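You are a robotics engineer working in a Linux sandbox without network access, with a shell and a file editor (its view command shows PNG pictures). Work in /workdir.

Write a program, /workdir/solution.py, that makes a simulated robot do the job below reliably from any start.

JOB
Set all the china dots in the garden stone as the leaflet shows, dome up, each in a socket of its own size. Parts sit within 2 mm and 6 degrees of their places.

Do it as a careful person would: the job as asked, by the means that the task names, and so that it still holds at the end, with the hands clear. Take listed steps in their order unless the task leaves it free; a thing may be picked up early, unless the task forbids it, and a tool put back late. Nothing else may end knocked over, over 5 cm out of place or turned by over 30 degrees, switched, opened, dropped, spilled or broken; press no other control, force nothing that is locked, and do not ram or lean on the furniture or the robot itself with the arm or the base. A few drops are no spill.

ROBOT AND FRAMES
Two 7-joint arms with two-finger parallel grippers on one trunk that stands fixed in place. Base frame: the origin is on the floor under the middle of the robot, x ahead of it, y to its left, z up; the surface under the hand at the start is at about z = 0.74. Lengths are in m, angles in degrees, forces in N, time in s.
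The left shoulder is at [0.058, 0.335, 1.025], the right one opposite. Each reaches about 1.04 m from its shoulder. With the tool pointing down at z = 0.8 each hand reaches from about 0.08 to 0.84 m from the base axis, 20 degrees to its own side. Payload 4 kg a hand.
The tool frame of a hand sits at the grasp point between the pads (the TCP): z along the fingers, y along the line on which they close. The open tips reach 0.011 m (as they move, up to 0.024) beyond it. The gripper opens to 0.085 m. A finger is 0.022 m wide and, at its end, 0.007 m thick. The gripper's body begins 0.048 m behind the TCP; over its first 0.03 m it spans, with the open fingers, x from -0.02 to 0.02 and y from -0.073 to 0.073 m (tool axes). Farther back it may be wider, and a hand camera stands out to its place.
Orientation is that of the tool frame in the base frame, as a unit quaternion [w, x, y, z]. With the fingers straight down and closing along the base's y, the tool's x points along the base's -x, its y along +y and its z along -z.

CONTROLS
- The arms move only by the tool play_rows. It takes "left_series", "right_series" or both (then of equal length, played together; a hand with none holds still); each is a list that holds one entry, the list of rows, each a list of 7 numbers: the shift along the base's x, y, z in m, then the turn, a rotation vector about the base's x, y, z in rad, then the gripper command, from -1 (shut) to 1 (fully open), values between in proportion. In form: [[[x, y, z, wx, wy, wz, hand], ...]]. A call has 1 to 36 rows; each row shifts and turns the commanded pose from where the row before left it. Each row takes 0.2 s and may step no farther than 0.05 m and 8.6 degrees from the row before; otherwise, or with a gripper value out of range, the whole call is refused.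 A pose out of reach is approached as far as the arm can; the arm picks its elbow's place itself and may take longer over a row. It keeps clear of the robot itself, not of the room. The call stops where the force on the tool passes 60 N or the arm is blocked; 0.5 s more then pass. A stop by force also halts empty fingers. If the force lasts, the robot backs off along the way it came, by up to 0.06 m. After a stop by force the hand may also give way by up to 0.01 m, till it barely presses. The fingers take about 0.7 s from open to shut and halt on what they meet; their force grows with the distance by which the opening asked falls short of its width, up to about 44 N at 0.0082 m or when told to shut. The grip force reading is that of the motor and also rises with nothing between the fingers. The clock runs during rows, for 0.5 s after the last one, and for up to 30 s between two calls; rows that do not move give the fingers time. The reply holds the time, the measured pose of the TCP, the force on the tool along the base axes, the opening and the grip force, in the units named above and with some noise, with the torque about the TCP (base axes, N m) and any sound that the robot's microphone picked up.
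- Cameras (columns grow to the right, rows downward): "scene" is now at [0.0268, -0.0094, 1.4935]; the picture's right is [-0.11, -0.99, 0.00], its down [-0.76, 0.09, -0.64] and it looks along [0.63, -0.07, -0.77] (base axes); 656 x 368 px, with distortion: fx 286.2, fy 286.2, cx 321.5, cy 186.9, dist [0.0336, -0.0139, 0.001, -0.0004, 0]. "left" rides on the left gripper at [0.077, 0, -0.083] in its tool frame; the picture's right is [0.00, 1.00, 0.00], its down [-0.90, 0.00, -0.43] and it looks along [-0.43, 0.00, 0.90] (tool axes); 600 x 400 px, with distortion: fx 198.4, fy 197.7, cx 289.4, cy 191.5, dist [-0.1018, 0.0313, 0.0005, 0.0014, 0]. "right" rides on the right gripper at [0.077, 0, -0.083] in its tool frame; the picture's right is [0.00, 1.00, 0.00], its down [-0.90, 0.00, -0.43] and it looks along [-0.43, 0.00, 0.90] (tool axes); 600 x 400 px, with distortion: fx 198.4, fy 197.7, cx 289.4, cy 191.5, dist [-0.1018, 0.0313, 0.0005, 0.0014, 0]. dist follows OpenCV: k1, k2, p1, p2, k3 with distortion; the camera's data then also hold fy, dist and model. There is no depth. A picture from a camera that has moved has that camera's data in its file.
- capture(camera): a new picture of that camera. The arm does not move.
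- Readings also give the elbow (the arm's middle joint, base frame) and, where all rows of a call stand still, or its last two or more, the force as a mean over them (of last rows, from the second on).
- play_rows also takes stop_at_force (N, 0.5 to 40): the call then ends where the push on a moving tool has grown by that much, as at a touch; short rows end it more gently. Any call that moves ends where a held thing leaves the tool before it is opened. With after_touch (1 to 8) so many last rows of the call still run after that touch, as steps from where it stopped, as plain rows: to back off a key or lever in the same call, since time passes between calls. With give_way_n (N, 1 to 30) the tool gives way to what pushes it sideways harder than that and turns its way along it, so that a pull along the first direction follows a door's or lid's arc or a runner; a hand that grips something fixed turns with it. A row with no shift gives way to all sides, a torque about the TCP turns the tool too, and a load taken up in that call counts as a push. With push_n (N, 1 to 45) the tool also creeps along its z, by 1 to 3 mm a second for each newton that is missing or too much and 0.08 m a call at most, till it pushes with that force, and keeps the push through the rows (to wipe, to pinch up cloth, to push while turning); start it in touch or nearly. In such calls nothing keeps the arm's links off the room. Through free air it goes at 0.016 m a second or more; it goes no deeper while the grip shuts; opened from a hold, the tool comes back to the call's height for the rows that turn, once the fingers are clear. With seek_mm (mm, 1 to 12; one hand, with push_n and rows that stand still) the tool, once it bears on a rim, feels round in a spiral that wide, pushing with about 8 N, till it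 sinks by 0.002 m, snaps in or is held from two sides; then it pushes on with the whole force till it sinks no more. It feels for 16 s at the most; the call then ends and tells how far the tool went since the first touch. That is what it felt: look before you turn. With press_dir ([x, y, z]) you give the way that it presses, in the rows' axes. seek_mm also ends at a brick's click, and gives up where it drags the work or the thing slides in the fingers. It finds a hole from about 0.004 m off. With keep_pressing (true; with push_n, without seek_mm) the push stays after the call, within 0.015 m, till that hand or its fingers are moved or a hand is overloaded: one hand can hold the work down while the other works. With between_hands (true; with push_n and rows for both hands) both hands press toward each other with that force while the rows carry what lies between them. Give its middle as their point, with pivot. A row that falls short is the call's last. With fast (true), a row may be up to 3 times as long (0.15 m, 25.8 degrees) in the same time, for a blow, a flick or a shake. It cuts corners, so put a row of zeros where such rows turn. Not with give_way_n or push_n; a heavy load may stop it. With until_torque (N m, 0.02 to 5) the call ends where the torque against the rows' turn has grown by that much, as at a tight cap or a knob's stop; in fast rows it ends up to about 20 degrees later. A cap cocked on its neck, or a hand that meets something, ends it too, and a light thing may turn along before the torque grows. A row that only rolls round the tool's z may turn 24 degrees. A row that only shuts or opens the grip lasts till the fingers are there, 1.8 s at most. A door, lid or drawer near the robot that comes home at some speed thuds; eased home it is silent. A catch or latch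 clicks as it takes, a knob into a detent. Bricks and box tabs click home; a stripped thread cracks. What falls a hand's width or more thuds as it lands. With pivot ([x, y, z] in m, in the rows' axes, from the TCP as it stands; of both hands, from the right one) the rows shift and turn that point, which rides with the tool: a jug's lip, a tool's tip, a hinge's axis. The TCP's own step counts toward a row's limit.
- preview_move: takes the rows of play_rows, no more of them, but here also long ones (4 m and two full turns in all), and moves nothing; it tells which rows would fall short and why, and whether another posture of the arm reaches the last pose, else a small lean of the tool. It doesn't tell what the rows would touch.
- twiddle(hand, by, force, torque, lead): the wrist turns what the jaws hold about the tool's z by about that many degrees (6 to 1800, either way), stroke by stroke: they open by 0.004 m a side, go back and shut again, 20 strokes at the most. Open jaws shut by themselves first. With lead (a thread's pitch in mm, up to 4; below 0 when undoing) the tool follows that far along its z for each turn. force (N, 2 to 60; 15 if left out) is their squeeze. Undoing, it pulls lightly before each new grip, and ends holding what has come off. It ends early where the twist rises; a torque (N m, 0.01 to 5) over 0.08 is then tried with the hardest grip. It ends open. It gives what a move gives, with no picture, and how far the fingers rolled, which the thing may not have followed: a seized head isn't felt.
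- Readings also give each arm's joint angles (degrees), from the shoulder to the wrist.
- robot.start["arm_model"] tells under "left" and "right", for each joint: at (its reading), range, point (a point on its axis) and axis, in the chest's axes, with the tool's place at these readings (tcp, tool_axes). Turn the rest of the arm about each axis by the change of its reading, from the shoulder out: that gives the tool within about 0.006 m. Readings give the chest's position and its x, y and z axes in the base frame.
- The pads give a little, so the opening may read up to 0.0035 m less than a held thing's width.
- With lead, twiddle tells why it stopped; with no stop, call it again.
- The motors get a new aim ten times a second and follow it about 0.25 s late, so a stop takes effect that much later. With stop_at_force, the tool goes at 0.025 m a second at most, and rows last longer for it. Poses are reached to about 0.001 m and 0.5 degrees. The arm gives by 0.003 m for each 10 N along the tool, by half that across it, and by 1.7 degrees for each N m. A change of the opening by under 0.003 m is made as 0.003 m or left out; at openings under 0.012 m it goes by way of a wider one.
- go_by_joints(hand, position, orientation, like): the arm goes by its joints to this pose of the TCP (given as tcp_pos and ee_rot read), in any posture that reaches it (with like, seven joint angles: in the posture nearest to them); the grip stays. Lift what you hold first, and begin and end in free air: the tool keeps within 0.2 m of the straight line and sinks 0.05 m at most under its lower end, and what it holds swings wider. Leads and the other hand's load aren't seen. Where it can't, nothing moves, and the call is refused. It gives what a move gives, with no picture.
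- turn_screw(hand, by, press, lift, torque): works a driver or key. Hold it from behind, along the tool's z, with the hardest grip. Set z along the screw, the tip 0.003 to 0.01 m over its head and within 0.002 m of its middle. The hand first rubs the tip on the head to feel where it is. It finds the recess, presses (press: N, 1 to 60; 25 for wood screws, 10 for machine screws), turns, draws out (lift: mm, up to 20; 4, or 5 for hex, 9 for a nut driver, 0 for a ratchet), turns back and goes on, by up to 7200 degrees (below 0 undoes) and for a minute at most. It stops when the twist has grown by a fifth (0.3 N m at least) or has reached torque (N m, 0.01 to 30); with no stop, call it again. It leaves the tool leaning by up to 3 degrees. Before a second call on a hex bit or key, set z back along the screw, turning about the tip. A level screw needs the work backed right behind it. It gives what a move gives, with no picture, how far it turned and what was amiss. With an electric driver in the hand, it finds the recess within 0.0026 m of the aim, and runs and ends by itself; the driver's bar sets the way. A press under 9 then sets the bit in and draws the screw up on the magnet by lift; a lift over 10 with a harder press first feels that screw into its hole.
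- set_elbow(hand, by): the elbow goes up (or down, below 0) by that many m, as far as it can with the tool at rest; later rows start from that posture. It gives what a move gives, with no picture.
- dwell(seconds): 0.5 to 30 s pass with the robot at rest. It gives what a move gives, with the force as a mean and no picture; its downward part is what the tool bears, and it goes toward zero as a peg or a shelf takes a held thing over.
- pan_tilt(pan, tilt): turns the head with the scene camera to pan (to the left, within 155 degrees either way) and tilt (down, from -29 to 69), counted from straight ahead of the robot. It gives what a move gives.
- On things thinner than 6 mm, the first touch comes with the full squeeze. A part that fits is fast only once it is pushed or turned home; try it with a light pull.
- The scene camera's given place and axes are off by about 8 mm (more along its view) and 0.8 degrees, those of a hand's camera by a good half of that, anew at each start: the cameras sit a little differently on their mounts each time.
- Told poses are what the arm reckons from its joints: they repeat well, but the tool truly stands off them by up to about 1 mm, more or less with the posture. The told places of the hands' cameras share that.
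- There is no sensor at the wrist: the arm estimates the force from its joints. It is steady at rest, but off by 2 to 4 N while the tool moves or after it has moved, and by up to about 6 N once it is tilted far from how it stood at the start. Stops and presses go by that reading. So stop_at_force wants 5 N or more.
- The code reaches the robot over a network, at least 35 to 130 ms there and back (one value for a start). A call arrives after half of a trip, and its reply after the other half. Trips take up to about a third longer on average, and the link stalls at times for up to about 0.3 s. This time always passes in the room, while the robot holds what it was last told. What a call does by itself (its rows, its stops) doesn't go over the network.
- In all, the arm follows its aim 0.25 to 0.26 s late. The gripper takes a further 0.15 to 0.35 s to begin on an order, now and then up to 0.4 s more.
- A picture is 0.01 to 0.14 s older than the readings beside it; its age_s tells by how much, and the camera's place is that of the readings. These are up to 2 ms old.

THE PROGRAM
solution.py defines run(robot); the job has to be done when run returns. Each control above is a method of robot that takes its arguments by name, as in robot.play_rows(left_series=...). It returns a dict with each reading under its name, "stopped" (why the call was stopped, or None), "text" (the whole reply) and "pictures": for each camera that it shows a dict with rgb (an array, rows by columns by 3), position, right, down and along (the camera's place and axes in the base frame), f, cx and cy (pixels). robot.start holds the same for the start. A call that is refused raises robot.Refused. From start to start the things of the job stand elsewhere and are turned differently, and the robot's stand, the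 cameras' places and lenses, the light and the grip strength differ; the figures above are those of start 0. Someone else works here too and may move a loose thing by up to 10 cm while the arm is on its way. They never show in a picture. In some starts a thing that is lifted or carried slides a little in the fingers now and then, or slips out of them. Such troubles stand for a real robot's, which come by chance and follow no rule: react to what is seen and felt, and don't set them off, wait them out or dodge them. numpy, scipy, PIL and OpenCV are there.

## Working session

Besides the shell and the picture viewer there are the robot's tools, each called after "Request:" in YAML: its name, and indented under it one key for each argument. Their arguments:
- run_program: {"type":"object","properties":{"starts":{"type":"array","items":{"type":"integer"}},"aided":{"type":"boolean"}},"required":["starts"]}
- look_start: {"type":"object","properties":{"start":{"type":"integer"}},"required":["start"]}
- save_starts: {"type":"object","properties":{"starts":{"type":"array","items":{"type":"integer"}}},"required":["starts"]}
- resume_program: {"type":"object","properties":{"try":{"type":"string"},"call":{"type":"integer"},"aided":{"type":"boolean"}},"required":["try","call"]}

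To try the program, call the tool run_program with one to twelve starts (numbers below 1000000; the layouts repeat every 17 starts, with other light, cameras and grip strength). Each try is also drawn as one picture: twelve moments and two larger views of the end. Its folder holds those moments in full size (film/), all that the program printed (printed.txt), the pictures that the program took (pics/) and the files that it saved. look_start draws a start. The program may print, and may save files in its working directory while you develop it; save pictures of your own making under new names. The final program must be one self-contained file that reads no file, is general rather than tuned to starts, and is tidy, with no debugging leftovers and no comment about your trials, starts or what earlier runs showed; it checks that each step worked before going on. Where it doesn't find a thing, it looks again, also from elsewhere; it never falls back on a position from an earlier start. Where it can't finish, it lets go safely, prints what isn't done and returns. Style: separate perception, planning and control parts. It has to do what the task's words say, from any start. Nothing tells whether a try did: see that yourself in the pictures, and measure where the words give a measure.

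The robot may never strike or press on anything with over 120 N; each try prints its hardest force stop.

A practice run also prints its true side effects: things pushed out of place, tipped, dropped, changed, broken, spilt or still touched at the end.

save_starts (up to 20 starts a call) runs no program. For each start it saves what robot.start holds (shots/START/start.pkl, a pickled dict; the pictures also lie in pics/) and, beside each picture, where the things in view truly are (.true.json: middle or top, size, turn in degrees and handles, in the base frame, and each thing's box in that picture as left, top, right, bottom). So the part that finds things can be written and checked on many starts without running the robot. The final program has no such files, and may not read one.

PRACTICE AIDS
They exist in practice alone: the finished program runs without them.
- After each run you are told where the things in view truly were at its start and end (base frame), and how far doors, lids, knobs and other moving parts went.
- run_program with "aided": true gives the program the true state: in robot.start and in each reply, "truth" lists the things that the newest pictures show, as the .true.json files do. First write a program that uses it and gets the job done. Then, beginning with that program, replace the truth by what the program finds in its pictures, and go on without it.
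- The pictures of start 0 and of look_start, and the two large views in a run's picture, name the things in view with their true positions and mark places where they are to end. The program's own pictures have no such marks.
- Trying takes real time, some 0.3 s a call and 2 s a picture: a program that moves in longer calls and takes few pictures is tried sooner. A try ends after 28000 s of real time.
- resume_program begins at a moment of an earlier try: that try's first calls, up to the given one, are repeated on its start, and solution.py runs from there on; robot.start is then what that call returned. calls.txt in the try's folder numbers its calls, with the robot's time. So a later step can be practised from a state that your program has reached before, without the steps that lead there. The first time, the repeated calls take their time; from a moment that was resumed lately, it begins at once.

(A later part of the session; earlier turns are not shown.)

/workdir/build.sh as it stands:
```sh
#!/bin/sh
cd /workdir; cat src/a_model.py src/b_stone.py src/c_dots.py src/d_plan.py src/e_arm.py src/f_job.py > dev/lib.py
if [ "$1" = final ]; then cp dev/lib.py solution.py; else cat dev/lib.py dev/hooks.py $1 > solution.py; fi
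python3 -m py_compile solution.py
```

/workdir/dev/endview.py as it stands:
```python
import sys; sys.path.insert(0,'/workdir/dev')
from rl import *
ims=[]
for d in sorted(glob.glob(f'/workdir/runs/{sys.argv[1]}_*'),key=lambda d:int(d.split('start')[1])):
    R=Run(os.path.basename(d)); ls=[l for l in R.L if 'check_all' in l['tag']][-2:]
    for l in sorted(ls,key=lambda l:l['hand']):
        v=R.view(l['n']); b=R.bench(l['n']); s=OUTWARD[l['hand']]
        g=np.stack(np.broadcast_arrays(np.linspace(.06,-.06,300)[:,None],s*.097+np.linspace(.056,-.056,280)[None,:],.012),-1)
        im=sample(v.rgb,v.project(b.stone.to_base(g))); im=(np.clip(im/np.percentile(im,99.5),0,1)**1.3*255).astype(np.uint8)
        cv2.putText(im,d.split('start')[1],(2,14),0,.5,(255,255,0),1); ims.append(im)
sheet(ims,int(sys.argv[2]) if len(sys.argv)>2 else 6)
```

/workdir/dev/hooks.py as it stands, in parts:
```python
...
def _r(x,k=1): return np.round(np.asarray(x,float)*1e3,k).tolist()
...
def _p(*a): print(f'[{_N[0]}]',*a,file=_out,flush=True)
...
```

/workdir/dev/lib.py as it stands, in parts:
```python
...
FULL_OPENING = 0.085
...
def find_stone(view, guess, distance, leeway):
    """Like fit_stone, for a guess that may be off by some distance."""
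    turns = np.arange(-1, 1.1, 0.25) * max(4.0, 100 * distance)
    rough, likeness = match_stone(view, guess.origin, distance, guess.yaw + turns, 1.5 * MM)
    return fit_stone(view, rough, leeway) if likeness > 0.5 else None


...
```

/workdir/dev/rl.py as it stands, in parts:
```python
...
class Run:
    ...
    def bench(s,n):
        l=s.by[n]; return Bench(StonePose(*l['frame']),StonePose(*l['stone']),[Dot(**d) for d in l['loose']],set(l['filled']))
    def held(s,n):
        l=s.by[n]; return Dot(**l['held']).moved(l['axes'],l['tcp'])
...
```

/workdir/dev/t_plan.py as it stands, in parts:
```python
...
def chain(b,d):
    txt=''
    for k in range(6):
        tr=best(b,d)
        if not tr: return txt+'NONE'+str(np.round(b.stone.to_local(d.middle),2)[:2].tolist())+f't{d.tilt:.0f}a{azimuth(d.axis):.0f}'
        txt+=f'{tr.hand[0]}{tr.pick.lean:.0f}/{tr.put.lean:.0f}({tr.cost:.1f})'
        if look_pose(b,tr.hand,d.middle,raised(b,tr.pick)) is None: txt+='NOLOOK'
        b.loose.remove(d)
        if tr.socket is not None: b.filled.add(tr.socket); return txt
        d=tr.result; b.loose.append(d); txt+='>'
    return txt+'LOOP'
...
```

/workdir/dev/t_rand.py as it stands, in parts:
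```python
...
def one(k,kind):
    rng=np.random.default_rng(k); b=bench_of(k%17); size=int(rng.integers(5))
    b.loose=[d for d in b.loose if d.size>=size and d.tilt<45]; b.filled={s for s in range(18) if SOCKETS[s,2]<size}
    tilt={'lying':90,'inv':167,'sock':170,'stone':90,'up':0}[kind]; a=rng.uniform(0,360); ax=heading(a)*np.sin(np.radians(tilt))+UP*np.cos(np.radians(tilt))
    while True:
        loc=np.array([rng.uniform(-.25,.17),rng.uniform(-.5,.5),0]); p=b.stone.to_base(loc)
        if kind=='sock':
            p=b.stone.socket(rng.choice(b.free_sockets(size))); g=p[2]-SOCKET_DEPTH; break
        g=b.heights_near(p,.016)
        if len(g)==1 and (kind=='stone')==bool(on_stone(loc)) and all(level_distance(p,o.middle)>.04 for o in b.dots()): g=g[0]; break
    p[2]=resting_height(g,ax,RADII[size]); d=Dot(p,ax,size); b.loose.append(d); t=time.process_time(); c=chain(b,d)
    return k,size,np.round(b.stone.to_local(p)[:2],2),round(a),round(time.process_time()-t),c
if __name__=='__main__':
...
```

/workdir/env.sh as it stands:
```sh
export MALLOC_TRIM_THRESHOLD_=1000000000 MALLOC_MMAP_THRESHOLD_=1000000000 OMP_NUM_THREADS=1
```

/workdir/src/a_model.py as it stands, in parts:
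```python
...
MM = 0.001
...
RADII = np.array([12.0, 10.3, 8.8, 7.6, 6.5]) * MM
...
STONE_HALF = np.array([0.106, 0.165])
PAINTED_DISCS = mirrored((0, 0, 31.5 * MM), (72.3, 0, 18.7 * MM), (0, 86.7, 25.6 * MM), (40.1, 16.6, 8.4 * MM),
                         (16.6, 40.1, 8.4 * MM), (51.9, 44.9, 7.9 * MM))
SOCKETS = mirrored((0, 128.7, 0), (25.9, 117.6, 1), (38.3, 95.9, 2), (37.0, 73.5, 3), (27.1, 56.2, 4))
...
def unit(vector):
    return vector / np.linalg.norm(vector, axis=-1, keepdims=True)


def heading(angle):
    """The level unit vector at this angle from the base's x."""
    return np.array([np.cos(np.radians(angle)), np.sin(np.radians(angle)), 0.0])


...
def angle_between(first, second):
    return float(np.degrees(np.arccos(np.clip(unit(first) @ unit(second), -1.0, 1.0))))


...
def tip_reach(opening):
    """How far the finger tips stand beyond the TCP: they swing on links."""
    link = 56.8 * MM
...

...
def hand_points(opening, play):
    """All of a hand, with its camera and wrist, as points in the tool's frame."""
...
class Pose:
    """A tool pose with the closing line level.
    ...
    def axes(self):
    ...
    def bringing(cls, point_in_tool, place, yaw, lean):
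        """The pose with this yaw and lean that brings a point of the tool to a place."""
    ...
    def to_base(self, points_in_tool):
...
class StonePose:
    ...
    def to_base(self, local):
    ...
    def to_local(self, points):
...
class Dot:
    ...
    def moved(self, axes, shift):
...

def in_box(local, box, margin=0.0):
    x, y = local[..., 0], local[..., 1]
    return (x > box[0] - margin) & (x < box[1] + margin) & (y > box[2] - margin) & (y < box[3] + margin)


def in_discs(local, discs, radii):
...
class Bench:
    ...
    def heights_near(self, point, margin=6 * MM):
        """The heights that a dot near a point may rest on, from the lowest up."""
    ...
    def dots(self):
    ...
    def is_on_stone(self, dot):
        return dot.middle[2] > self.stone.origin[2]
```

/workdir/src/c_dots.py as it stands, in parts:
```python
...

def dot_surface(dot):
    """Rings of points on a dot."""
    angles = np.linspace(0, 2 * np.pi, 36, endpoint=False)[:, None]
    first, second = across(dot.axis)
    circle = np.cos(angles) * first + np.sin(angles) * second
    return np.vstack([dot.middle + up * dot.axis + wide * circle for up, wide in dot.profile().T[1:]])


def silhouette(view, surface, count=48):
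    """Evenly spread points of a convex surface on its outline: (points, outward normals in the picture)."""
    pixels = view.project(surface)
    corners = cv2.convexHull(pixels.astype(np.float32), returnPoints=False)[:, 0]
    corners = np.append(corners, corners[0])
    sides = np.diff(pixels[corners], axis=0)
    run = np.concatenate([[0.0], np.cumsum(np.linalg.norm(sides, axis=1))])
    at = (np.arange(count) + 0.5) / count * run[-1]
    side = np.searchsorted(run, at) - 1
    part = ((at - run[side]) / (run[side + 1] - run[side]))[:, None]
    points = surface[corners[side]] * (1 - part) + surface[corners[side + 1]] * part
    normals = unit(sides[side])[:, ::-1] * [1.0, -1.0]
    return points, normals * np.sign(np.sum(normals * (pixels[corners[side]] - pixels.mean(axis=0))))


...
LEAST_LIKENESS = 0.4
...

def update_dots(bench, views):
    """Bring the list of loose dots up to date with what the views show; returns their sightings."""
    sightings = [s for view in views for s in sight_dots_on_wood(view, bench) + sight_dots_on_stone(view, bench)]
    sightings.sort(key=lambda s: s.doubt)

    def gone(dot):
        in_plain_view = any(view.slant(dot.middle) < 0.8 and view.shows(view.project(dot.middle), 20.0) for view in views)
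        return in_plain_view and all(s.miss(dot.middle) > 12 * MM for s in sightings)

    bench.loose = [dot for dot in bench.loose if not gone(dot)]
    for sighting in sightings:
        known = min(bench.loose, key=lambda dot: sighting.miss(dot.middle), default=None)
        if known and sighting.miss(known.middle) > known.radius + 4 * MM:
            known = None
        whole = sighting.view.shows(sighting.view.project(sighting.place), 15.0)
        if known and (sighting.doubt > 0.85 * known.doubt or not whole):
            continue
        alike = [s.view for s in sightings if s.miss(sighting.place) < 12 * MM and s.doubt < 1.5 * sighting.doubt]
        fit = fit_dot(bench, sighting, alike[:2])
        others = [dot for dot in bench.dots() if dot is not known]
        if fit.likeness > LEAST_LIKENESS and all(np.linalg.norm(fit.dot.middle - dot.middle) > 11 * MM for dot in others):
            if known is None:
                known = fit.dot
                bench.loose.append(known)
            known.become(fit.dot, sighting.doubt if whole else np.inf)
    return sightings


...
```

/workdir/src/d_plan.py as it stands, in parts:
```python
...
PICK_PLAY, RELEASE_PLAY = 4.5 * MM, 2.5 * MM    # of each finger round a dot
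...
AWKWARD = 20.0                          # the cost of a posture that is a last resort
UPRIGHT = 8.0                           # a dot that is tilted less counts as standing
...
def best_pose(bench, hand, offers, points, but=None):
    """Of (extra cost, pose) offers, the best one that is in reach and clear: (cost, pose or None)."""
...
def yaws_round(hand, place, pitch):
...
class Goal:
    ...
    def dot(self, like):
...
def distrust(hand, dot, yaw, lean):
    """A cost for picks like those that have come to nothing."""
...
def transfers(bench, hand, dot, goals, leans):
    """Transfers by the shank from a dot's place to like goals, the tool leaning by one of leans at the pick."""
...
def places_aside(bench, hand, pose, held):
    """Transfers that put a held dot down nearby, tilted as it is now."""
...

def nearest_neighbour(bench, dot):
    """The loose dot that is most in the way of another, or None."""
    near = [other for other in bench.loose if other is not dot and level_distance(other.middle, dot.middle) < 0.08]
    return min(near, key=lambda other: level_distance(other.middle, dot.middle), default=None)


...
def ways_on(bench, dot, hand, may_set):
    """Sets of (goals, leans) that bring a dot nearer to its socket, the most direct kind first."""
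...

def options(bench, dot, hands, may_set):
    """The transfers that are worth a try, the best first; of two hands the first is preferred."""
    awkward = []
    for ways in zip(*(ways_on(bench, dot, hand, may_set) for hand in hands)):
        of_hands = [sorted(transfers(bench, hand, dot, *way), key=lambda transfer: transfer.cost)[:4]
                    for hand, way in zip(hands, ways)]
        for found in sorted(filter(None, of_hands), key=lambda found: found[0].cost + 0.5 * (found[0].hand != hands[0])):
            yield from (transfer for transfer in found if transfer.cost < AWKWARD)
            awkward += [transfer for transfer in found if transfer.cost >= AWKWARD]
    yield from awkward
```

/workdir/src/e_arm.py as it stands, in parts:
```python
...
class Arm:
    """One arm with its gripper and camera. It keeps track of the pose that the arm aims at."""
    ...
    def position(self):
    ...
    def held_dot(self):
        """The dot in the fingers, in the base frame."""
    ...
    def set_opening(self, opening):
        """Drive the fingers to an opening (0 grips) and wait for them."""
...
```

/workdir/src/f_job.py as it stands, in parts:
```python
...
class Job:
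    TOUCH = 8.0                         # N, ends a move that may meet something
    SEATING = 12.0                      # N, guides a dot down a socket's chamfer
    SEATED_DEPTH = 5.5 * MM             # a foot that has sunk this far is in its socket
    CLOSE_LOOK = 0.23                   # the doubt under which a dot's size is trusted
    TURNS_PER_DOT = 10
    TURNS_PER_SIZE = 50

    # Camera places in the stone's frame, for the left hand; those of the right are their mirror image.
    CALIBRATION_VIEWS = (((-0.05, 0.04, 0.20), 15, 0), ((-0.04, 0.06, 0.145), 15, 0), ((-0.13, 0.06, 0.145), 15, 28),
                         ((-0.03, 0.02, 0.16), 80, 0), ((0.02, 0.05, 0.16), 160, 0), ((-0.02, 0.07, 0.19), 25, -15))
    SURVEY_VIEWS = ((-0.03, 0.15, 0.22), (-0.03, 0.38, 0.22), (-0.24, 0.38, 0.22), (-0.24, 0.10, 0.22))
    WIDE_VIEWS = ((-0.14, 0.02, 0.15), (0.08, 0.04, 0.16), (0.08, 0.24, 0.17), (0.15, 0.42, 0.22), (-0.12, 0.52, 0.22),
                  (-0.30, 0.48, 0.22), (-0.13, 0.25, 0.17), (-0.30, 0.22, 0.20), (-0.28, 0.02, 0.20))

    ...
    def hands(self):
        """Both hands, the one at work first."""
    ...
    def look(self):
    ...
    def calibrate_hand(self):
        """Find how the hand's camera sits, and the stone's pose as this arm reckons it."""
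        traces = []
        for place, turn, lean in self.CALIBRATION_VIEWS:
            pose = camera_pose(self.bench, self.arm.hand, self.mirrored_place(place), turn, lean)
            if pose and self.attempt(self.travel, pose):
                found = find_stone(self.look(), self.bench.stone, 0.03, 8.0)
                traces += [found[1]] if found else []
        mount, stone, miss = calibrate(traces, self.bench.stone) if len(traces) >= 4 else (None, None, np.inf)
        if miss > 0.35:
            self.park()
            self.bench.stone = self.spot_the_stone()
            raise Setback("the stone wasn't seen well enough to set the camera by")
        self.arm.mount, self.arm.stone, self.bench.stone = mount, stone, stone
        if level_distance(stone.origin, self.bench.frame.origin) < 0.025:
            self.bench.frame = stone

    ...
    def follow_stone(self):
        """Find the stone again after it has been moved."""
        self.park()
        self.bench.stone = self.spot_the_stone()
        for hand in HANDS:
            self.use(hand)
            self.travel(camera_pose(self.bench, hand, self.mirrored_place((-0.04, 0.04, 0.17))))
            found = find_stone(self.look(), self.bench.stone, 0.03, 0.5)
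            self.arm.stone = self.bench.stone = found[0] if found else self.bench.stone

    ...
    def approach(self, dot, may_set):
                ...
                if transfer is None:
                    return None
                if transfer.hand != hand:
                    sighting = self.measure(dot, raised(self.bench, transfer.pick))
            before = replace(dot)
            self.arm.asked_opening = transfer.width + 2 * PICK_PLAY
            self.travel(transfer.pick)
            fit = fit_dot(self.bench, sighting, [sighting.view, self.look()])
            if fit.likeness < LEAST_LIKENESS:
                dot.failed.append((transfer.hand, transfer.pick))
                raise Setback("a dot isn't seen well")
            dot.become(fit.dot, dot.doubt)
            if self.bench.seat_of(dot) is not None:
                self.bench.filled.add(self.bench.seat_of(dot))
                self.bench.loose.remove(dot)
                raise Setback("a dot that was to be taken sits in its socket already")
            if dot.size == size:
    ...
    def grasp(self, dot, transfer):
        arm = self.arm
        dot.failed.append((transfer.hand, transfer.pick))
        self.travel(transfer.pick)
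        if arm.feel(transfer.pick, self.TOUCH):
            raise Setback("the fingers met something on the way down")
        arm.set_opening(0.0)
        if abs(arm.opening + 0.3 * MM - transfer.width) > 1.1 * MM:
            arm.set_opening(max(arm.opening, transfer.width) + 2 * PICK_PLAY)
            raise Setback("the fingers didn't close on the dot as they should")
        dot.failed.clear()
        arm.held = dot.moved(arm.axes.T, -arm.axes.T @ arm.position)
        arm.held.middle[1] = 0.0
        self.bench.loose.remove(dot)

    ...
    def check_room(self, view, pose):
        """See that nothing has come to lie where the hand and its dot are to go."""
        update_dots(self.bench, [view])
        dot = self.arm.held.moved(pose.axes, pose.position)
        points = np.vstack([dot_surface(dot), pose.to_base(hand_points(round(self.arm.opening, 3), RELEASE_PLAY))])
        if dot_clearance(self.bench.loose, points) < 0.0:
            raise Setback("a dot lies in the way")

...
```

View /tmp/a.png

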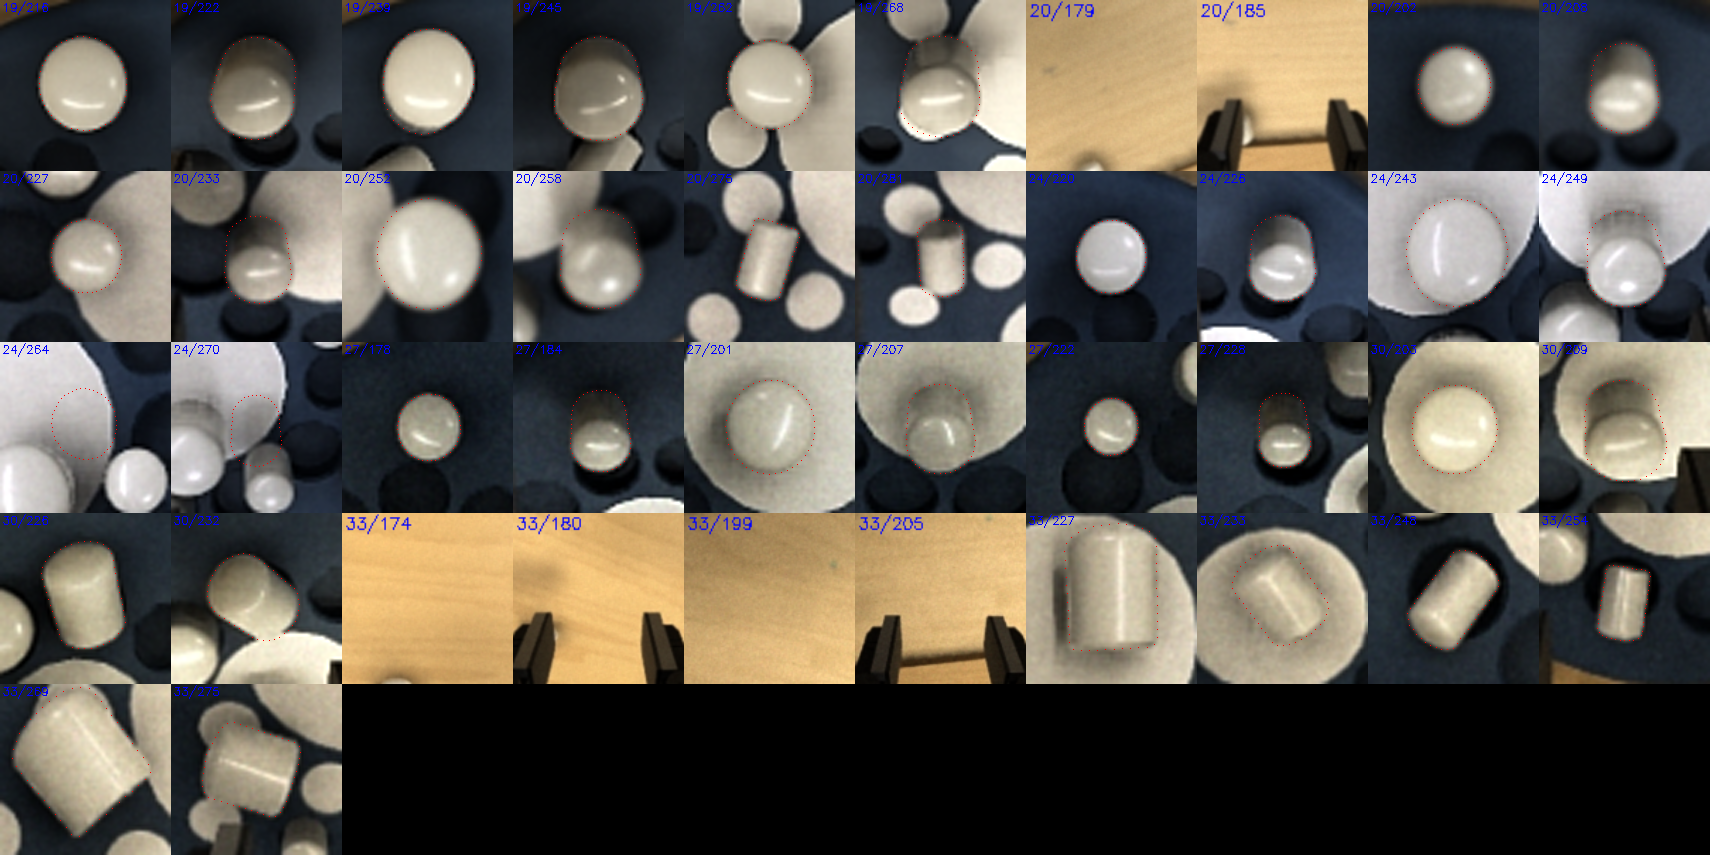

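```bash
cd /workdir && python3 - <<'EOF'
import re
def sub(path, old, new, count=1):
    s=open(path).read(); assert s.count(old)>=1, (path, old); open(path,'w').write(s.replace(old,new,count))
a='src/a_model.py'; c='src/c_dots.py'; d='src/d_plan.py'; f='src/f_job.py'
# the surface belongs to the model
s=open(c).read(); i=s.index('def dot_surface('); j=s.index('def silhouette('); body=s[i:j]; open(c,'w').write(s[:i]+s[j:])
sub(a,'def in_box(',body+'def in_box(')
sub(a,'''        return dot.middle[2] > self.stone.origin[2]
''','''        return dot.middle[2] > self.stone.origin[2]

    def is_on_paint(self, dot):
        return self.is_on_stone(dot) and in_discs(self.stone.to_local(dot.middle), PAINTED_DISCS, PAINTED_DISCS[:, 2])
''')
sub(c,'''def update_dots(bench, views):
    """Bring the list of loose dots up to date with what the views show; returns their sightings."""
''','''def update_dots(bench, views, in_hand=0):
    """Bring the list of loose dots up to date with what the views show; returns their sightings.

    White on white paint is too faint to be sure of: it counts as a new dot only while one is missing.
    """
    missing = len(bench.dots()) + in_hand < len(SOCKETS)
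''')
sub(c,'''        if fit.likeness > LEAST_LIKENESS and all(np''','''        credible = fit.likeness > LEAST_LIKENESS or bench.is_on_paint(fit.dot) and (known or missing)
        if credible and all(np''')
sub(f,"update_dots(self.bench, [view])","update_dots(self.bench, [view], in_hand=1)")
sub(f,"if fit.likeness < LEAST_LIKENESS:","if fit.likeness < LEAST_LIKENESS and not self.bench.is_on_paint(fit.dot):")
sub(f,"self.bench.frame.origin) < 0.025:","self.bench.frame.origin) < self.ROUGH_MISS:")
sub(f,"    TURNS_PER_DOT = 10\n","    ROUGH_MISS = 0.05                   # how far off the head's camera may put the stone\n    TURNS_PER_DOT = 10\n")
sub(f,"find_stone(self.look(), self.bench.stone, 0.03, 8.0)","find_stone(self.look(), self.bench.stone, self.ROUGH_MISS, 8.0)")
sub(f,"find_stone(self.look(), self.bench.stone, 0.03, 0.5)","find_stone(self.look(), self.bench.stone, self.ROUGH_MISS, 0.5)")
sub(f,'''        if abs(arm.opening + 0.3 * MM - transfer.width) > 1.1 * MM:
            arm.set_opening(max(arm.opening, transfer.width) + 2 * PICK_PLAY)
            raise Setback''','''        if not 2 * dot.radius - 1.5 * MM < arm.opening < transfer.width + 0.8 * MM:
            arm.set_opening(max(arm.opening, transfer.width) + 2 * PICK_PLAY)
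            raise Setback''')
sub(d,'''def nearest_neighbour(''','''def plucks(bench, hand, dot):
    """Transfers that take a tilted dot at any yaw, leave it to the fingers to square it, and put it down nearby."""
    picks = []
    for yaw in yaws_round(hand, dot.middle, 10.0):
        closing = heading(yaw + 90.0)
        width = round(2 * np.abs((dot_surface(dot) - dot.middle) @ closing).max(), 3)
        skew = abs(heading(2 * angle_between(closing, dot.axis))[1])
        offers = [(3.0 * skew + 0.15 * abs(ahead) - 0.2 * depth + distrust(hand, dot, yaw, lean),
                   Pose.bringing(np.array([ahead * MM, 0.0, tip_reach(width) - depth * MM]), dot.middle, yaw, lean))
                  for lean, ahead, depth in product((0, 15, -15, -30), (0, 4, -4, 7, -7), (2.5, 4.5, 7.0))]
        picks.append((*best_pose(bench, hand, offers, hand_points(width, PICK_PLAY), dot), width))
    cost, pick, width = min(picks, key=lambda entry: entry[0])
    aside = places_aside(bench, hand, pick, dot.moved(pick.axes.T, -pick.axes.T @ pick.position)) if pick else []
    return [replace(transfer, width=width, cost=cost + transfer.cost) for transfer in aside]


def nearest_neighbour(''')
s=open(d).read(); i=s.index('def options(')
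s=s[:i]+'''def options(bench, dot, hands, may_set):
    """The transfers that are worth a try, the best first; of two hands the first is preferred."""
    def kinds(hand):
        for goals, leans in ways_on(bench, dot, hand, may_set):
            yield transfers(bench, hand, dot, goals, leans)
        yield plucks(bench, hand, dot) if dot.tilt > UPRIGHT else []

    awkward = []
    for of_hands in zip(*map(kinds, hands)):
        best = [sorted(found, key=lambda transfer: transfer.cost)[:4] for found in of_hands if found]
        for found in sorted(best, key=lambda found: found[0].cost + 0.5 * (found[0].hand != hands[0])):
            yield from (transfer for transfer in found if transfer.cost < AWKWARD)
            awkward += [transfer for transfer in found if transfer.cost >= AWKWARD]
    yield from awkward
'''
open(d,'w').write(s)
sub('dev/t_rand.py',"g=b.heights_near(p,.016)","g=b.heights_near(p,.016)\n        if kind=='edge':\n            t=rng.uniform(0,360); q=b.stone.to_base(np.array([*(STONE_HALF*heading(t)[:2]),0])); n=unit(np.array([*(heading(t)[:2]/STONE_HALF),0])); r=RADII[size]; al=abs(n@ax)\n            p=q+n*(al*.0105+r*np.sqrt(1-al*al)+rng.uniform(.001,.006)); g=b.heights_near(p,.0005); loc=b.stone.to_local(p)")
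sub('dev/t_rand.py',"'up':0}","'up':0,'edge':90}")
sub('dev/t_plan.py',"txt+=f'{tr.hand[0]}","txt+='P'*int(abs(tr.width-2*d.radius)>1e-6)+f'{tr.hand[0]}")
EOF
. ./env.sh; ./build.sh && time timeout 570 python3 dev/t_rand.py 30 edge inv
```

```text
edge steps [ 0  1 18 11] time [ 9. 12.]
inv steps [ 0  0 10 18  2] time [18.5 51. ]
real	7m42.604s
user	15m6.827s
sys	0m0.257s
```

```bash
cd /workdir && cat > dev/x_slip.py <<'EOF'

_RNG=[None]; _DROPS=[0]
_play0=Arm._play
def _play(arm,rows,**o):
    if _RNG[0] is None: _RNG[0]=np.random.default_rng(int(abs(arm.position[1])*1e7))
    r=_RNG[0]
    if arm.held and not o and len(rows)>2 and arm.asked_opening==0 and _DROPS[0]<6 and r.random()<(.2 if len(rows)>6 else .04):
        _DROPS[0]+=1; k=min(int(len(rows)*r.random()**.6),len(rows)-1)
        rows=[list(x) for x in rows[:k+2]]
        for x in rows[k:]: x[6]=2*(arm.opening+.012)/FULL_OPENING-1
        _play0(arm,rows); _play0(arm,[[0.]*6+[-1.]]); arm.reading=dict(arm.reading,stopped='the held thing left the tool')
        _p('DROP',_DROPS[0],'size',arm.held.size,_r(_JOB[0].bench.stone.to_local(arm.held_dot().foot),0))
    else: _play0(arm,rows,**o)
Arm._play=_play
EOF
./build.sh dev/x_slip.py
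```

```text
(no output)
```

Request:
run_program:
  starts: [68,70,71,75,78,81]

```text
start 68: the program ran to its end; ended at 1258 s after 660 calls; force stops 0; side effects: none; picture: runs/014_start68/film.png
truly, at the start (base frame, m): largest china dot middle [0.825, 0.231, 0.76], turned 19.0 degrees; largest china dot middle [0.64, -0.514, 0.751], turned 5.0 degrees; large china dot middle [0.632, 0.305, 0.76], turned -92.0 degrees; large china dot middle [0.816, -0.097, 0.76], turned 9.0 degrees; large china dot middle [0.724, -0.52, 0.75], turned -7.0 degrees; large china dot middle [0.615, -0.384, 0.76], turned -91.0 degrees; medium china dot middle [0.754, -0.299, 0.76], turned -101.0 degrees; medium china dot middle [0.584, -0.501, 0.751], turned 76.0 degrees; medium china dot middle [0.729, 0.124, 0.76], turned -90.0 degrees; medium china dot middle [0.704, 0.332, 0.749], turned -176.0 degrees; small china dot middle [0.738, -0.461, 0.76], turned -113.0 degrees; small china dot middle [0.671, -0.306, 0.76], turned -90.0 degrees; small china dot middle [0.576, 0.18, 0.76], turned -104.0 degrees; small china dot middle [0.487, -0.023, 0.751], turned 161.0 degrees; smallest china dot middle [0.579, -0.285, 0.759], turned 30.0 degrees; smallest china dot middle [0.769, 0.194, 0.759], turned -136.0 degrees
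truly, at the end (base frame, m): largest china dot middle [0.674, -0.22, 0.78], turned -46.0 degrees; largest china dot middle [0.673, 0.038, 0.78], turned 172.0 degrees; large china dot middle [0.647, 0.027, 0.78], turned -107.0 degrees; large china dot middle [0.699, 0.027, 0.78], turned 6.0 degrees; large china dot middle [0.699, -0.208, 0.78], turned 78.0 degrees; large china dot middle [0.648, -0.208, 0.78], turned -79.0 degrees; medium china dot middle [0.712, -0.187, 0.78], turned -171.0 degrees; medium china dot middle [0.635, -0.187, 0.78], turned 93.0 degrees; medium china dot middle [0.712, 0.005, 0.78], turned -89.0 degrees; medium china dot middle [0.635, 0.006, 0.78], turned -101.0 degrees; small china dot middle [0.636, -0.165, 0.78], turned -146.0 degrees; small china dot middle [0.71, -0.164, 0.78], turned -142.0 degrees; small china dot middle [0.636, -0.017, 0.78], turned -33.0 degrees; small china dot middle [0.711, -0.017, 0.78], turned 167.0 degrees; smallest china dot middle [0.646, -0.147, 0.779], turned 120.0 degrees; smallest china dot middle [0.7, -0.034, 0.779], turned -173.0 degrees
Setback: the looks at a dot don't agree.
Setback: the fingers didn't close on the dot as they should.
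Setback: a dot is no longer where it was.
Setback: a dot slipped out of the fingers.
Setback: a dot that was to be taken sits in its socket already.
Setback: a dot slipped out of the fingers.
Setback: a dot is no longer where it was.
Setback: a dot slipped out of the fingers.
Setback: a dot slipped out of the fingers.
Setback: a dot slipped out of the fingers.
All dots are set.

start 70: the program ran to its end; ended at 1039 s after 562 calls; force stops 0; side effects: none; picture: runs/014_start70/film.png
truly, at the start (base frame, m): largest china dot middle [0.581, 0.225, 0.76], turned 26.0 degrees; largest china dot middle [0.685, -0.437, 0.76], turned 18.0 degrees; large china dot middle [0.406, 0.022, 0.751], turned -86.0 degrees; large china dot middle [0.717, -0.016, 0.76], turned -89.0 degrees; large china dot middle [0.726, -0.28, 0.76], turned -62.0 degrees; large china dot middle [0.381, -0.193, 0.751], turned -79.0 degrees; medium china dot middle [0.656, -0.239, 0.76], turned 158.0 degrees; medium china dot middle [0.405, -0.248, 0.751], turned 148.0 degrees; medium china dot middle [0.608, 0.155, 0.76], turned -161.0 degrees; medium china dot middle [0.635, 0.336, 0.76], turned -105.0 degrees; small china dot middle [0.649, -0.392, 0.76], turned -154.0 degrees; small china dot middle [0.726, -0.19, 0.76], turned -85.0 degrees; small china dot middle [0.483, 0.337, 0.76], turned 86.0 degrees; small china dot middle [0.405, -0.015, 0.751], turned 16.0 degrees; smallest china dot middle [0.543, -0.344, 0.759], turned -132.0 degrees; smallest china dot middle [0.634, 0.197, 0.759], turned -141.0 degrees
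truly, at the end (base frame, m): largest china dot middle [0.569, 0.088, 0.78], turned -13.0 degrees; largest china dot middle [0.573, -0.17, 0.78], turned 51.0 degrees; large china dot middle [0.543, 0.077, 0.78], turned -49.0 degrees; large china dot middle [0.595, 0.078, 0.78], turned 13.0 degrees; large china dot middle [0.547, -0.159, 0.78], turned -50.0 degrees; large china dot middle [0.599, -0.158, 0.78], turned -84.0 degrees; medium china dot middle [0.611, -0.136, 0.78], turned 63.0 degrees; medium china dot middle [0.534, -0.138, 0.78], turned 83.0 degrees; medium china dot middle [0.608, 0.056, 0.78], turned -55.0 degrees; medium china dot middle [0.531, 0.055, 0.78], turned -76.0 degrees; small china dot middle [0.535, -0.115, 0.78], turned 161.0 degrees; small china dot middle [0.609, -0.114, 0.78], turned -135.0 degrees; small china dot middle [0.607, 0.033, 0.78], turned 141.0 degrees; small china dot middle [0.533, 0.032, 0.78], turned 118.0 degrees; smallest china dot middle [0.599, -0.097, 0.779], turned -162.0 degrees; smallest china dot middle [0.543, 0.015, 0.779], turned 174.0 degrees
Setback: a dot slipped out of the fingers.
Setback: the fingers didn't close on the dot as they should.
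Setback: a dot is no longer where it was.
Setback: a dot slipped out of the fingers.
Setback: a dot slipped out of the fingers.
Setback: a dot slipped out of the fingers.
All dots are set.

start 71: the program ran to its end; ended at 837 s after 494 calls; force stops 0; side effects: none; picture: runs/014_start71/film.png
truly, at the start (base frame, m): largest china dot middle [0.575, 0.161, 0.76], turned -148.0 degrees; largest china dot middle [0.555, -0.406, 0.76], turned -166.0 degrees; large china dot middle [0.479, 0.21, 0.76], turned 123.0 degrees; large china dot middle [0.666, 0.112, 0.76], turned -34.0 degrees; large china dot middle [0.585, -0.318, 0.76], turned -103.0 degrees; large china dot middle [0.294, -0.237, 0.751], turned 59.0 degrees; medium china dot middle [0.713, -0.154, 0.76], turned 69.0 degrees; medium china dot middle [0.452, -0.468, 0.76], turned 57.0 degrees; medium china dot middle [0.629, 0.124, 0.76], turned -90.0 degrees; medium china dot middle [0.643, 0.304, 0.76], turned -93.0 degrees; small china dot middle [0.686, -0.356, 0.76], turned -177.0 degrees; small china dot middle [0.706, -0.295, 0.76], turned 64.0 degrees; small china dot middle [0.511, 0.11, 0.76], turned -88.0 degrees; small china dot middle [0.502, 0.304, 0.76], turned -49.0 degrees; smallest china dot middle [0.515, -0.37, 0.759], turned -96.0 degrees; smallest china dot middle [0.571, 0.303, 0.759], turned 79.0 degrees
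truly, at the end (base frame, m): largest china dot middle [0.573, 0.038, 0.78], turned -155.0 degrees; largest china dot middle [0.573, -0.22, 0.78], turned -150.0 degrees; large china dot middle [0.547, 0.027, 0.78], turned 132.0 degrees; large china dot middle [0.6, 0.027, 0.78], turned -64.0 degrees; large china dot middle [0.547, -0.209, 0.78], turned -95.0 degrees; large china dot middle [0.6, -0.208, 0.78], turned 27.0 degrees; medium china dot middle [0.611, -0.187, 0.78], turned -27.0 degrees; medium china dot middle [0.535, -0.187, 0.78], turned 32.0 degrees; medium china dot middle [0.612, 0.005, 0.78], turned 14.0 degrees; medium china dot middle [0.535, 0.005, 0.78], turned -65.0 degrees; small china dot middle [0.537, -0.165, 0.78], turned 135.0 degrees; small china dot middle [0.611, -0.164, 0.78], turned 23.0 degrees; small china dot middle [0.61, -0.017, 0.78], turned -15.0 degrees; small china dot middle [0.536, -0.017, 0.78], turned 14.0 degrees; smallest china dot middle [0.601, -0.147, 0.779], turned -128.0 degrees; smallest china dot middle [0.6, -0.034, 0.779], turned 114.0 degrees
Setback: the fingers didn't close on the dot as they should.
Setback: a dot is no longer where it was.
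Setback: a dot slipped out of the fingers.
Setback: a dot slipped out of the fingers.
Setback: a dot slipped out of the fingers.
All dots are set.

start 75: the program ran to its end; ended at 1212 s after 616 calls; force stops 0; side effects: none; picture: runs/014_start75/film.png
truly, at the start (base frame, m): largest china dot middle [0.621, 0.34, 0.76], turned -90.0 degrees; largest china dot middle [0.777, -0.323, 0.76], turned -173.0 degrees; large china dot middle [0.461, 0.028, 0.751], turned -167.0 degrees; large china dot middle [0.755, 0.186, 0.76], turned -99.0 degrees; large china dot middle [0.691, -0.358, 0.76], turned -55.0 degrees; large china dot middle [0.377, -0.15, 0.751], turned 88.0 degrees; medium china dot middle [0.662, -0.192, 0.76], turned 77.0 degrees; medium china dot middle [0.525, -0.318, 0.76], turned -173.0 degrees; medium china dot middle [0.736, 0.227, 0.76], turned 109.0 degrees; medium china dot middle [0.732, 0.325, 0.76], turned -179.0 degrees; small china dot middle [0.759, -0.247, 0.76], turned 129.0 degrees; small china dot middle [0.409, 0.344, 0.751], turned -114.0 degrees; small china dot middle [0.442, -0.11, 0.751], turned -8.0 degrees; smallest china dot middle [0.51, -0.385, 0.759], turned 76.0 degrees; smallest china dot middle [0.621, 0.282, 0.759], turned 18.0 degrees; smallest china dot middle [0.636, -0.371, 0.759], turned 32.0 degrees
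truly, at the end (base frame, m): largest china dot middle [0.624, 0.138, 0.78], turned -105.0 degrees; largest china dot middle [0.624, -0.12, 0.78], turned -148.0 degrees; large china dot middle [0.649, 0.127, 0.78], turned -82.0 degrees; large china dot middle [0.598, 0.127, 0.78], turned -105.0 degrees; large china dot middle [0.598, -0.109, 0.78], turned -32.0 degrees; large china dot middle [0.65, -0.108, 0.78], turned 79.0 degrees; medium china dot middle [0.662, -0.087, 0.78], turned -24.0 degrees; medium china dot middle [0.585, -0.087, 0.78], turned 150.0 degrees; medium china dot middle [0.662, 0.106, 0.78], turned -163.0 degrees; medium china dot middle [0.585, 0.105, 0.78], turned -157.0 degrees; small china dot middle [0.586, -0.065, 0.78], turned -145.0 degrees; small china dot middle [0.66, 0.083, 0.78], turned 144.0 degrees; small china dot middle [0.586, 0.083, 0.78], turned -40.0 degrees; small china dot middle [0.66, -0.065, 0.78], turned -94.0 degrees; smallest china dot middle [0.651, -0.047, 0.779], turned 48.0 degrees; smallest china dot middle [0.596, 0.065, 0.779], turned 107.0 degrees
Setback: a dot slipped out of the fingers.
Setback: a dot is no longer where it was.
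Setback: a dot slipped out of the fingers.
Setback: a dot slipped out of the fingers.
Setback: a dot slipped out of the fingers.
Setback: a dot slipped out of the fingers.
Setback: a dot slipped out of the fingers.
All dots are set.

start 78: the program ran to its end; ended at 1046 s after 596 calls; force stops 0; side effects: none; picture: runs/014_start78/film.png
truly, at the start (base frame, m): largest china dot middle [0.715, 0.237, 0.76], turned -37.0 degrees; largest china dot middle [0.749, -0.284, 0.76], turned -8.0 degrees; large china dot middle [0.529, 0.26, 0.76], turned -72.0 degrees; large china dot middle [0.77, 0.165, 0.76], turned 74.0 degrees; large china dot middle [0.635, -0.392, 0.76], turned -85.0 degrees; large china dot middle [0.521, -0.41, 0.76], turned -16.0 degrees; medium china dot middle [0.658, -0.243, 0.76], turned 102.0 degrees; medium china dot middle [0.452, -0.081, 0.751], turned 24.0 degrees; medium china dot middle [0.713, 0.168, 0.76], turned -66.0 degrees; medium china dot middle [0.67, 0.196, 0.76], turned -22.0 degrees; small china dot middle [0.74, -0.334, 0.76], turned 51.0 degrees; small china dot middle [0.769, -0.233, 0.76], turned -73.0 degrees; small china dot middle [0.445, -0.009, 0.751], turned -136.0 degrees; small china dot middle [0.404, 0.08, 0.751], turned 4.0 degrees; smallest china dot middle [0.438, -0.387, 0.75], turned -95.0 degrees; smallest china dot middle [0.734, 0.274, 0.759], turned 168.0 degrees
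truly, at the end (base frame, m): largest china dot middle [0.624, 0.088, 0.78], turned -53.0 degrees; largest china dot middle [0.624, -0.17, 0.78], turned 10.0 degrees; large china dot middle [0.598, 0.077, 0.78], turned -74.0 degrees; large china dot middle [0.649, 0.077, 0.78], turned 54.0 degrees; large china dot middle [0.649, -0.159, 0.78], turned 70.0 degrees; large china dot middle [0.597, -0.159, 0.78], turned 0.0 degrees; medium china dot middle [0.585, -0.137, 0.78], turned 63.0 degrees; medium china dot middle [0.662, -0.137, 0.78], turned -168.0 degrees; medium china dot middle [0.661, 0.055, 0.78], turned 29.0 degrees; medium china dot middle [0.585, 0.055, 0.78], turned 18.0 degrees; small china dot middle [0.586, -0.114, 0.78], turned 3.0 degrees; small china dot middle [0.661, -0.114, 0.78], turned -121.0 degrees; small china dot middle [0.661, 0.033, 0.78], turned 35.0 degrees; small china dot middle [0.586, 0.033, 0.78], turned 106.0 degrees; smallest china dot middle [0.65, -0.098, 0.779], turned -135.0 degrees; smallest china dot middle [0.597, 0.015, 0.779], turned -93.0 degrees
Setback: a dot slipped out of the fingers.
Setback: a dot slipped out of the fingers.
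Setback: a dot slid in the fingers.
Setback: a dot slipped out of the fingers.
Setback: a dot slipped out of the fingers.
Setback: a dot is no longer where it was.
Setback: the looks at a dot don't agree.
Setback: the looks at a dot don't agree.
All dots are set.

start 81: the program ran to its end; ended at 1178 s after 643 calls; force stops 0; side effects: none; picture: runs/014_start81/film.png
truly, at the start (base frame, m): largest china dot middle [0.708, 0.318, 0.76], turned 5.0 degrees; largest china dot middle [0.557, -0.241, 0.76], turned 166.0 degrees; large china dot middle [0.493, 0.349, 0.76], turned 65.0 degrees; large china dot middle [0.722, 0.228, 0.76], turned -20.0 degrees; large china dot middle [0.612, -0.37, 0.76], turned 123.0 degrees; large china dot middle [0.472, -0.298, 0.76], turned -122.0 degrees; medium china dot middle [0.704, -0.16, 0.76], turned -125.0 degrees; medium china dot middle [0.48, -0.353, 0.76], turned -150.0 degrees; medium china dot middle [0.66, 0.212, 0.76], turned -177.0 degrees; medium china dot middle [0.693, 0.398, 0.76], turned -49.0 degrees; small china dot middle [0.555, -0.342, 0.76], turned -163.0 degrees; small china dot middle [0.711, -0.096, 0.76], turned 56.0 degrees; small china dot middle [0.455, 0.406, 0.76], turned 0.0 degrees; small china dot middle [0.47, 0.199, 0.76], turned -169.0 degrees; smallest china dot middle [0.394, -0.119, 0.75], turned 58.0 degrees; smallest china dot middle [0.554, 0.336, 0.759], turned 136.0 degrees
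truly, at the end (base frame, m): largest china dot middle [0.573, 0.138, 0.78], turned -19.0 degrees; largest china dot middle [0.573, -0.119, 0.78], turned 173.0 degrees; large china dot middle [0.599, 0.127, 0.78], turned 54.0 degrees; large china dot middle [0.547, 0.127, 0.78], turned -34.0 degrees; large china dot middle [0.547, -0.109, 0.78], turned 140.0 degrees; large china dot middle [0.6, -0.108, 0.78], turned -179.0 degrees; medium china dot middle [0.612, -0.086, 0.78], turned 140.0 degrees; medium china dot middle [0.535, -0.086, 0.78], turned -24.0 degrees; medium china dot middle [0.612, 0.105, 0.78], turned -78.0 degrees; medium china dot middle [0.535, 0.106, 0.78], turned -31.0 degrees; small china dot middle [0.537, -0.064, 0.78], turned 141.0 degrees; small china dot middle [0.61, -0.064, 0.78], turned -3.0 degrees; small china dot middle [0.536, 0.083, 0.78], turned 57.0 degrees; small china dot middle [0.61, 0.083, 0.78], turned -96.0 degrees; smallest china dot middle [0.546, -0.047, 0.779], turned -77.0 degrees; smallest china dot middle [0.601, 0.066, 0.779], turned 169.0 degrees
Setback: a dot slipped out of the fingers.
Setback: a dot slipped out of the fingers.
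Setback: a dot slipped out of the fingers.
Setback: a dot is no longer where it was.
Setback: a dot slipped out of the fingers.
Setback: a dot is no longer where it was.
Setback: a dot slipped out of the fingers.
Setback: a dot slipped out of the fingers.
All dots are set.
```

```bash
cd /workdir && . ./env.sh; python3 dev/endview.py 014 6; python3 - <<'EOF'
import cv2; im=cv2.imread('/tmp/a.png'); cv2.imwrite('/tmp/a.png',cv2.resize(im,None,fx=.8,fy=.8,interpolation=cv2.INTER_AREA))
EOF
tail -qn1 runs/014_*/trace.txt; grep -n "stone (" runs/014_start70/trace.txt | awk '{print $1,$3,$4,$5,$6}' | tr '\n' ' ' | cut -c1-1500; echo; grep -A9 "DROP" runs/014_start70/trace.txt | grep -v "^      " | cut -c1-170
```

```text
[660] least wall gap (np.float64(0.155), 95) clock 1257.9
[562] least wall gap (np.float64(0.201), 275) clock 1039.2
[494] least wall gap (np.float64(0.263), 161) clock 837.3
[616] least wall gap (np.float64(0.174), 475) clock 1212.4
[596] least wall gap (np.float64(0.21), 528) clock 1046.1
[643] least wall gap (np.float64(0.185), 258) clock 1178.1
30:[56] ([-0.0, -0.1, -0.0], np.float64(0.03), 32:[58] ([-0.2, 0.4, 0.1], np.float64(0.02), 84:[116] ([0.1, 0.2, 0.1], np.float64(-0.07), 86:[118] ([0.3, -0.0, -0.1], np.float64(0.02), 107:[149] ([-0.2, -0.0, 0.2], np.float64(-0.04), 109:[151] ([0.2, 0.2, -0.1], np.float64(0.06), 115:[161] ([-0.9, 0.2, -0.2], np.float64(0.43), 149:[192] ([-1.0, -0.3, -0.2], np.float64(0.38), 151:[194] ([-0.3, -0.0, 0.0], np.float64(0.04), 161:[211] ([0.3, -0.2, -0.1], np.float64(-0.04), 163:[213] ([-0.2, 0.1, -0.2], np.float64(0.01), 244:[307] ([-0.2, -0.3, -0.2], np.float64(0.03), 246:[309] ([0.1, -0.1, 0.1], np.float64(-0.02), 252:[319] ([-0.8, 0.7, -0.0], np.float64(0.52), 260:[331] ([-0.9, -0.3, 0.3], np.float64(-0.05), 262:[333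] ([-0.2, -0.1, -0.3], np.float64(0.06), 272:[350] ([0.1, -0.2, 0.4], np.float64(-0.06), 274:[352] ([0.2, -0.2, 0.0], np.float64(0.01), 284:[371] ([-0.9, 0.4, 0.8], np.float64(0.5), 286:[373] ([-0.1, -0.3, -0.4], np.float64(-0.01), 296:[390] ([0.4, -0.2, -0.3], np.float64(-0.02), 298:[392] ([-0.6, 0.2, -0.2], np.float64(-0.01), 308:[409] ([0.3, 0.2, 0.4], np.float64(0.04), 310:[411] ([0.2, -0.1, 0.2], np.float64(-0.03), 320:[428] ([-0.3, 0.2, -0.3], np.float64(0.02), 322:[430] ([0.5, -0.3, 0.2], np.float64(-0.01), 334:[450] ([0.2, 0.1, -0.2], np.float64(-0.01), 336:[452] ([-0.0, 0.2, -0.1], np.float64(0.05), 346:[469] ([0.2, -0.0, 0.3], np.float64(0.0), 348:[471] ([-0.1, -0.1, -0.1], np.float64(-0.03), 358:[488] ([-0.1, -0.0, -0.2], np.float64(-0.01), 360:[490] ([0

[78] DROP 1 size 0 [-0.0, 129.0, 24.0]
[78]   MOVE FAILED left [573.0, 88.0, 835.0] yaw 4 lean 0 at [573.0, 88.0, 835.0] yaw 4 lean -0 [12.7, 49.1, -24.1, 75.7, 21.0, 59.8, 135.5]
[78]   SETBACK a dot slipped out of the fingers
[84]   ON STONE [([2.0, 129.0, 12.0], 11.0)]
[84]   ON STONE [([-1.0, 131.0, 12.0], 13.5)]
[84] survey 17 surplus [0, 0, 0, 0, 0] 
--
[174] DROP 2 size 1 [152.0, -239.0, 24.0]
[174]   MOVE FAILED right [726.0, -280.0, 835.0] yaw -25 lean 0 at [726.0, -279.0, 836.0] yaw -25 lean 0 [-1.9, 61.7, -18.7, 45.5, 17.0, 74.6, 143.2]
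[174]   SETBACK a dot slipped out of the fingers
[180] survey 15 surplus [0, 0, 0, 0, 0] 
--
[231] DROP 3 size 1 [144.0, 24.0, 23.0]
[231]   MOVE FAILED left [715.0, -16.0, 835.0] yaw -3 lean 5 at [715.0, -15.0, 836.0] yaw -3 lean 5 [25.6, 74.2, -24.2, 17.3, 25.9, 85.7, 150.2]
[231]   SETBACK a dot slipped out of the fingers
[237] survey 13 surplus [0, -1, 1, 0, 0] 
--
[289] DROP 4 size 1 [1.0, 90.0, 24.0]
[289]   MOVE FAILED left [598.0, 77.0, 835.0] yaw -11 lean 0 at [574.0, 50.0, 835.0] yaw -13 lean 0 [14.2, 52.0, -29.2, 71.5, 25.5, 62.7, 147.0]
[289]   SETBACK a dot slipped out of the fingers
[295]   ON STONE [([-10.0, 79.0, 12.0], 10.7)]
[295]   ON STONE [([-13.0, 79.0, 12.0], 11.6)]
[295] survey 13 surplus [0, 0, 0, 0, 0] 
```

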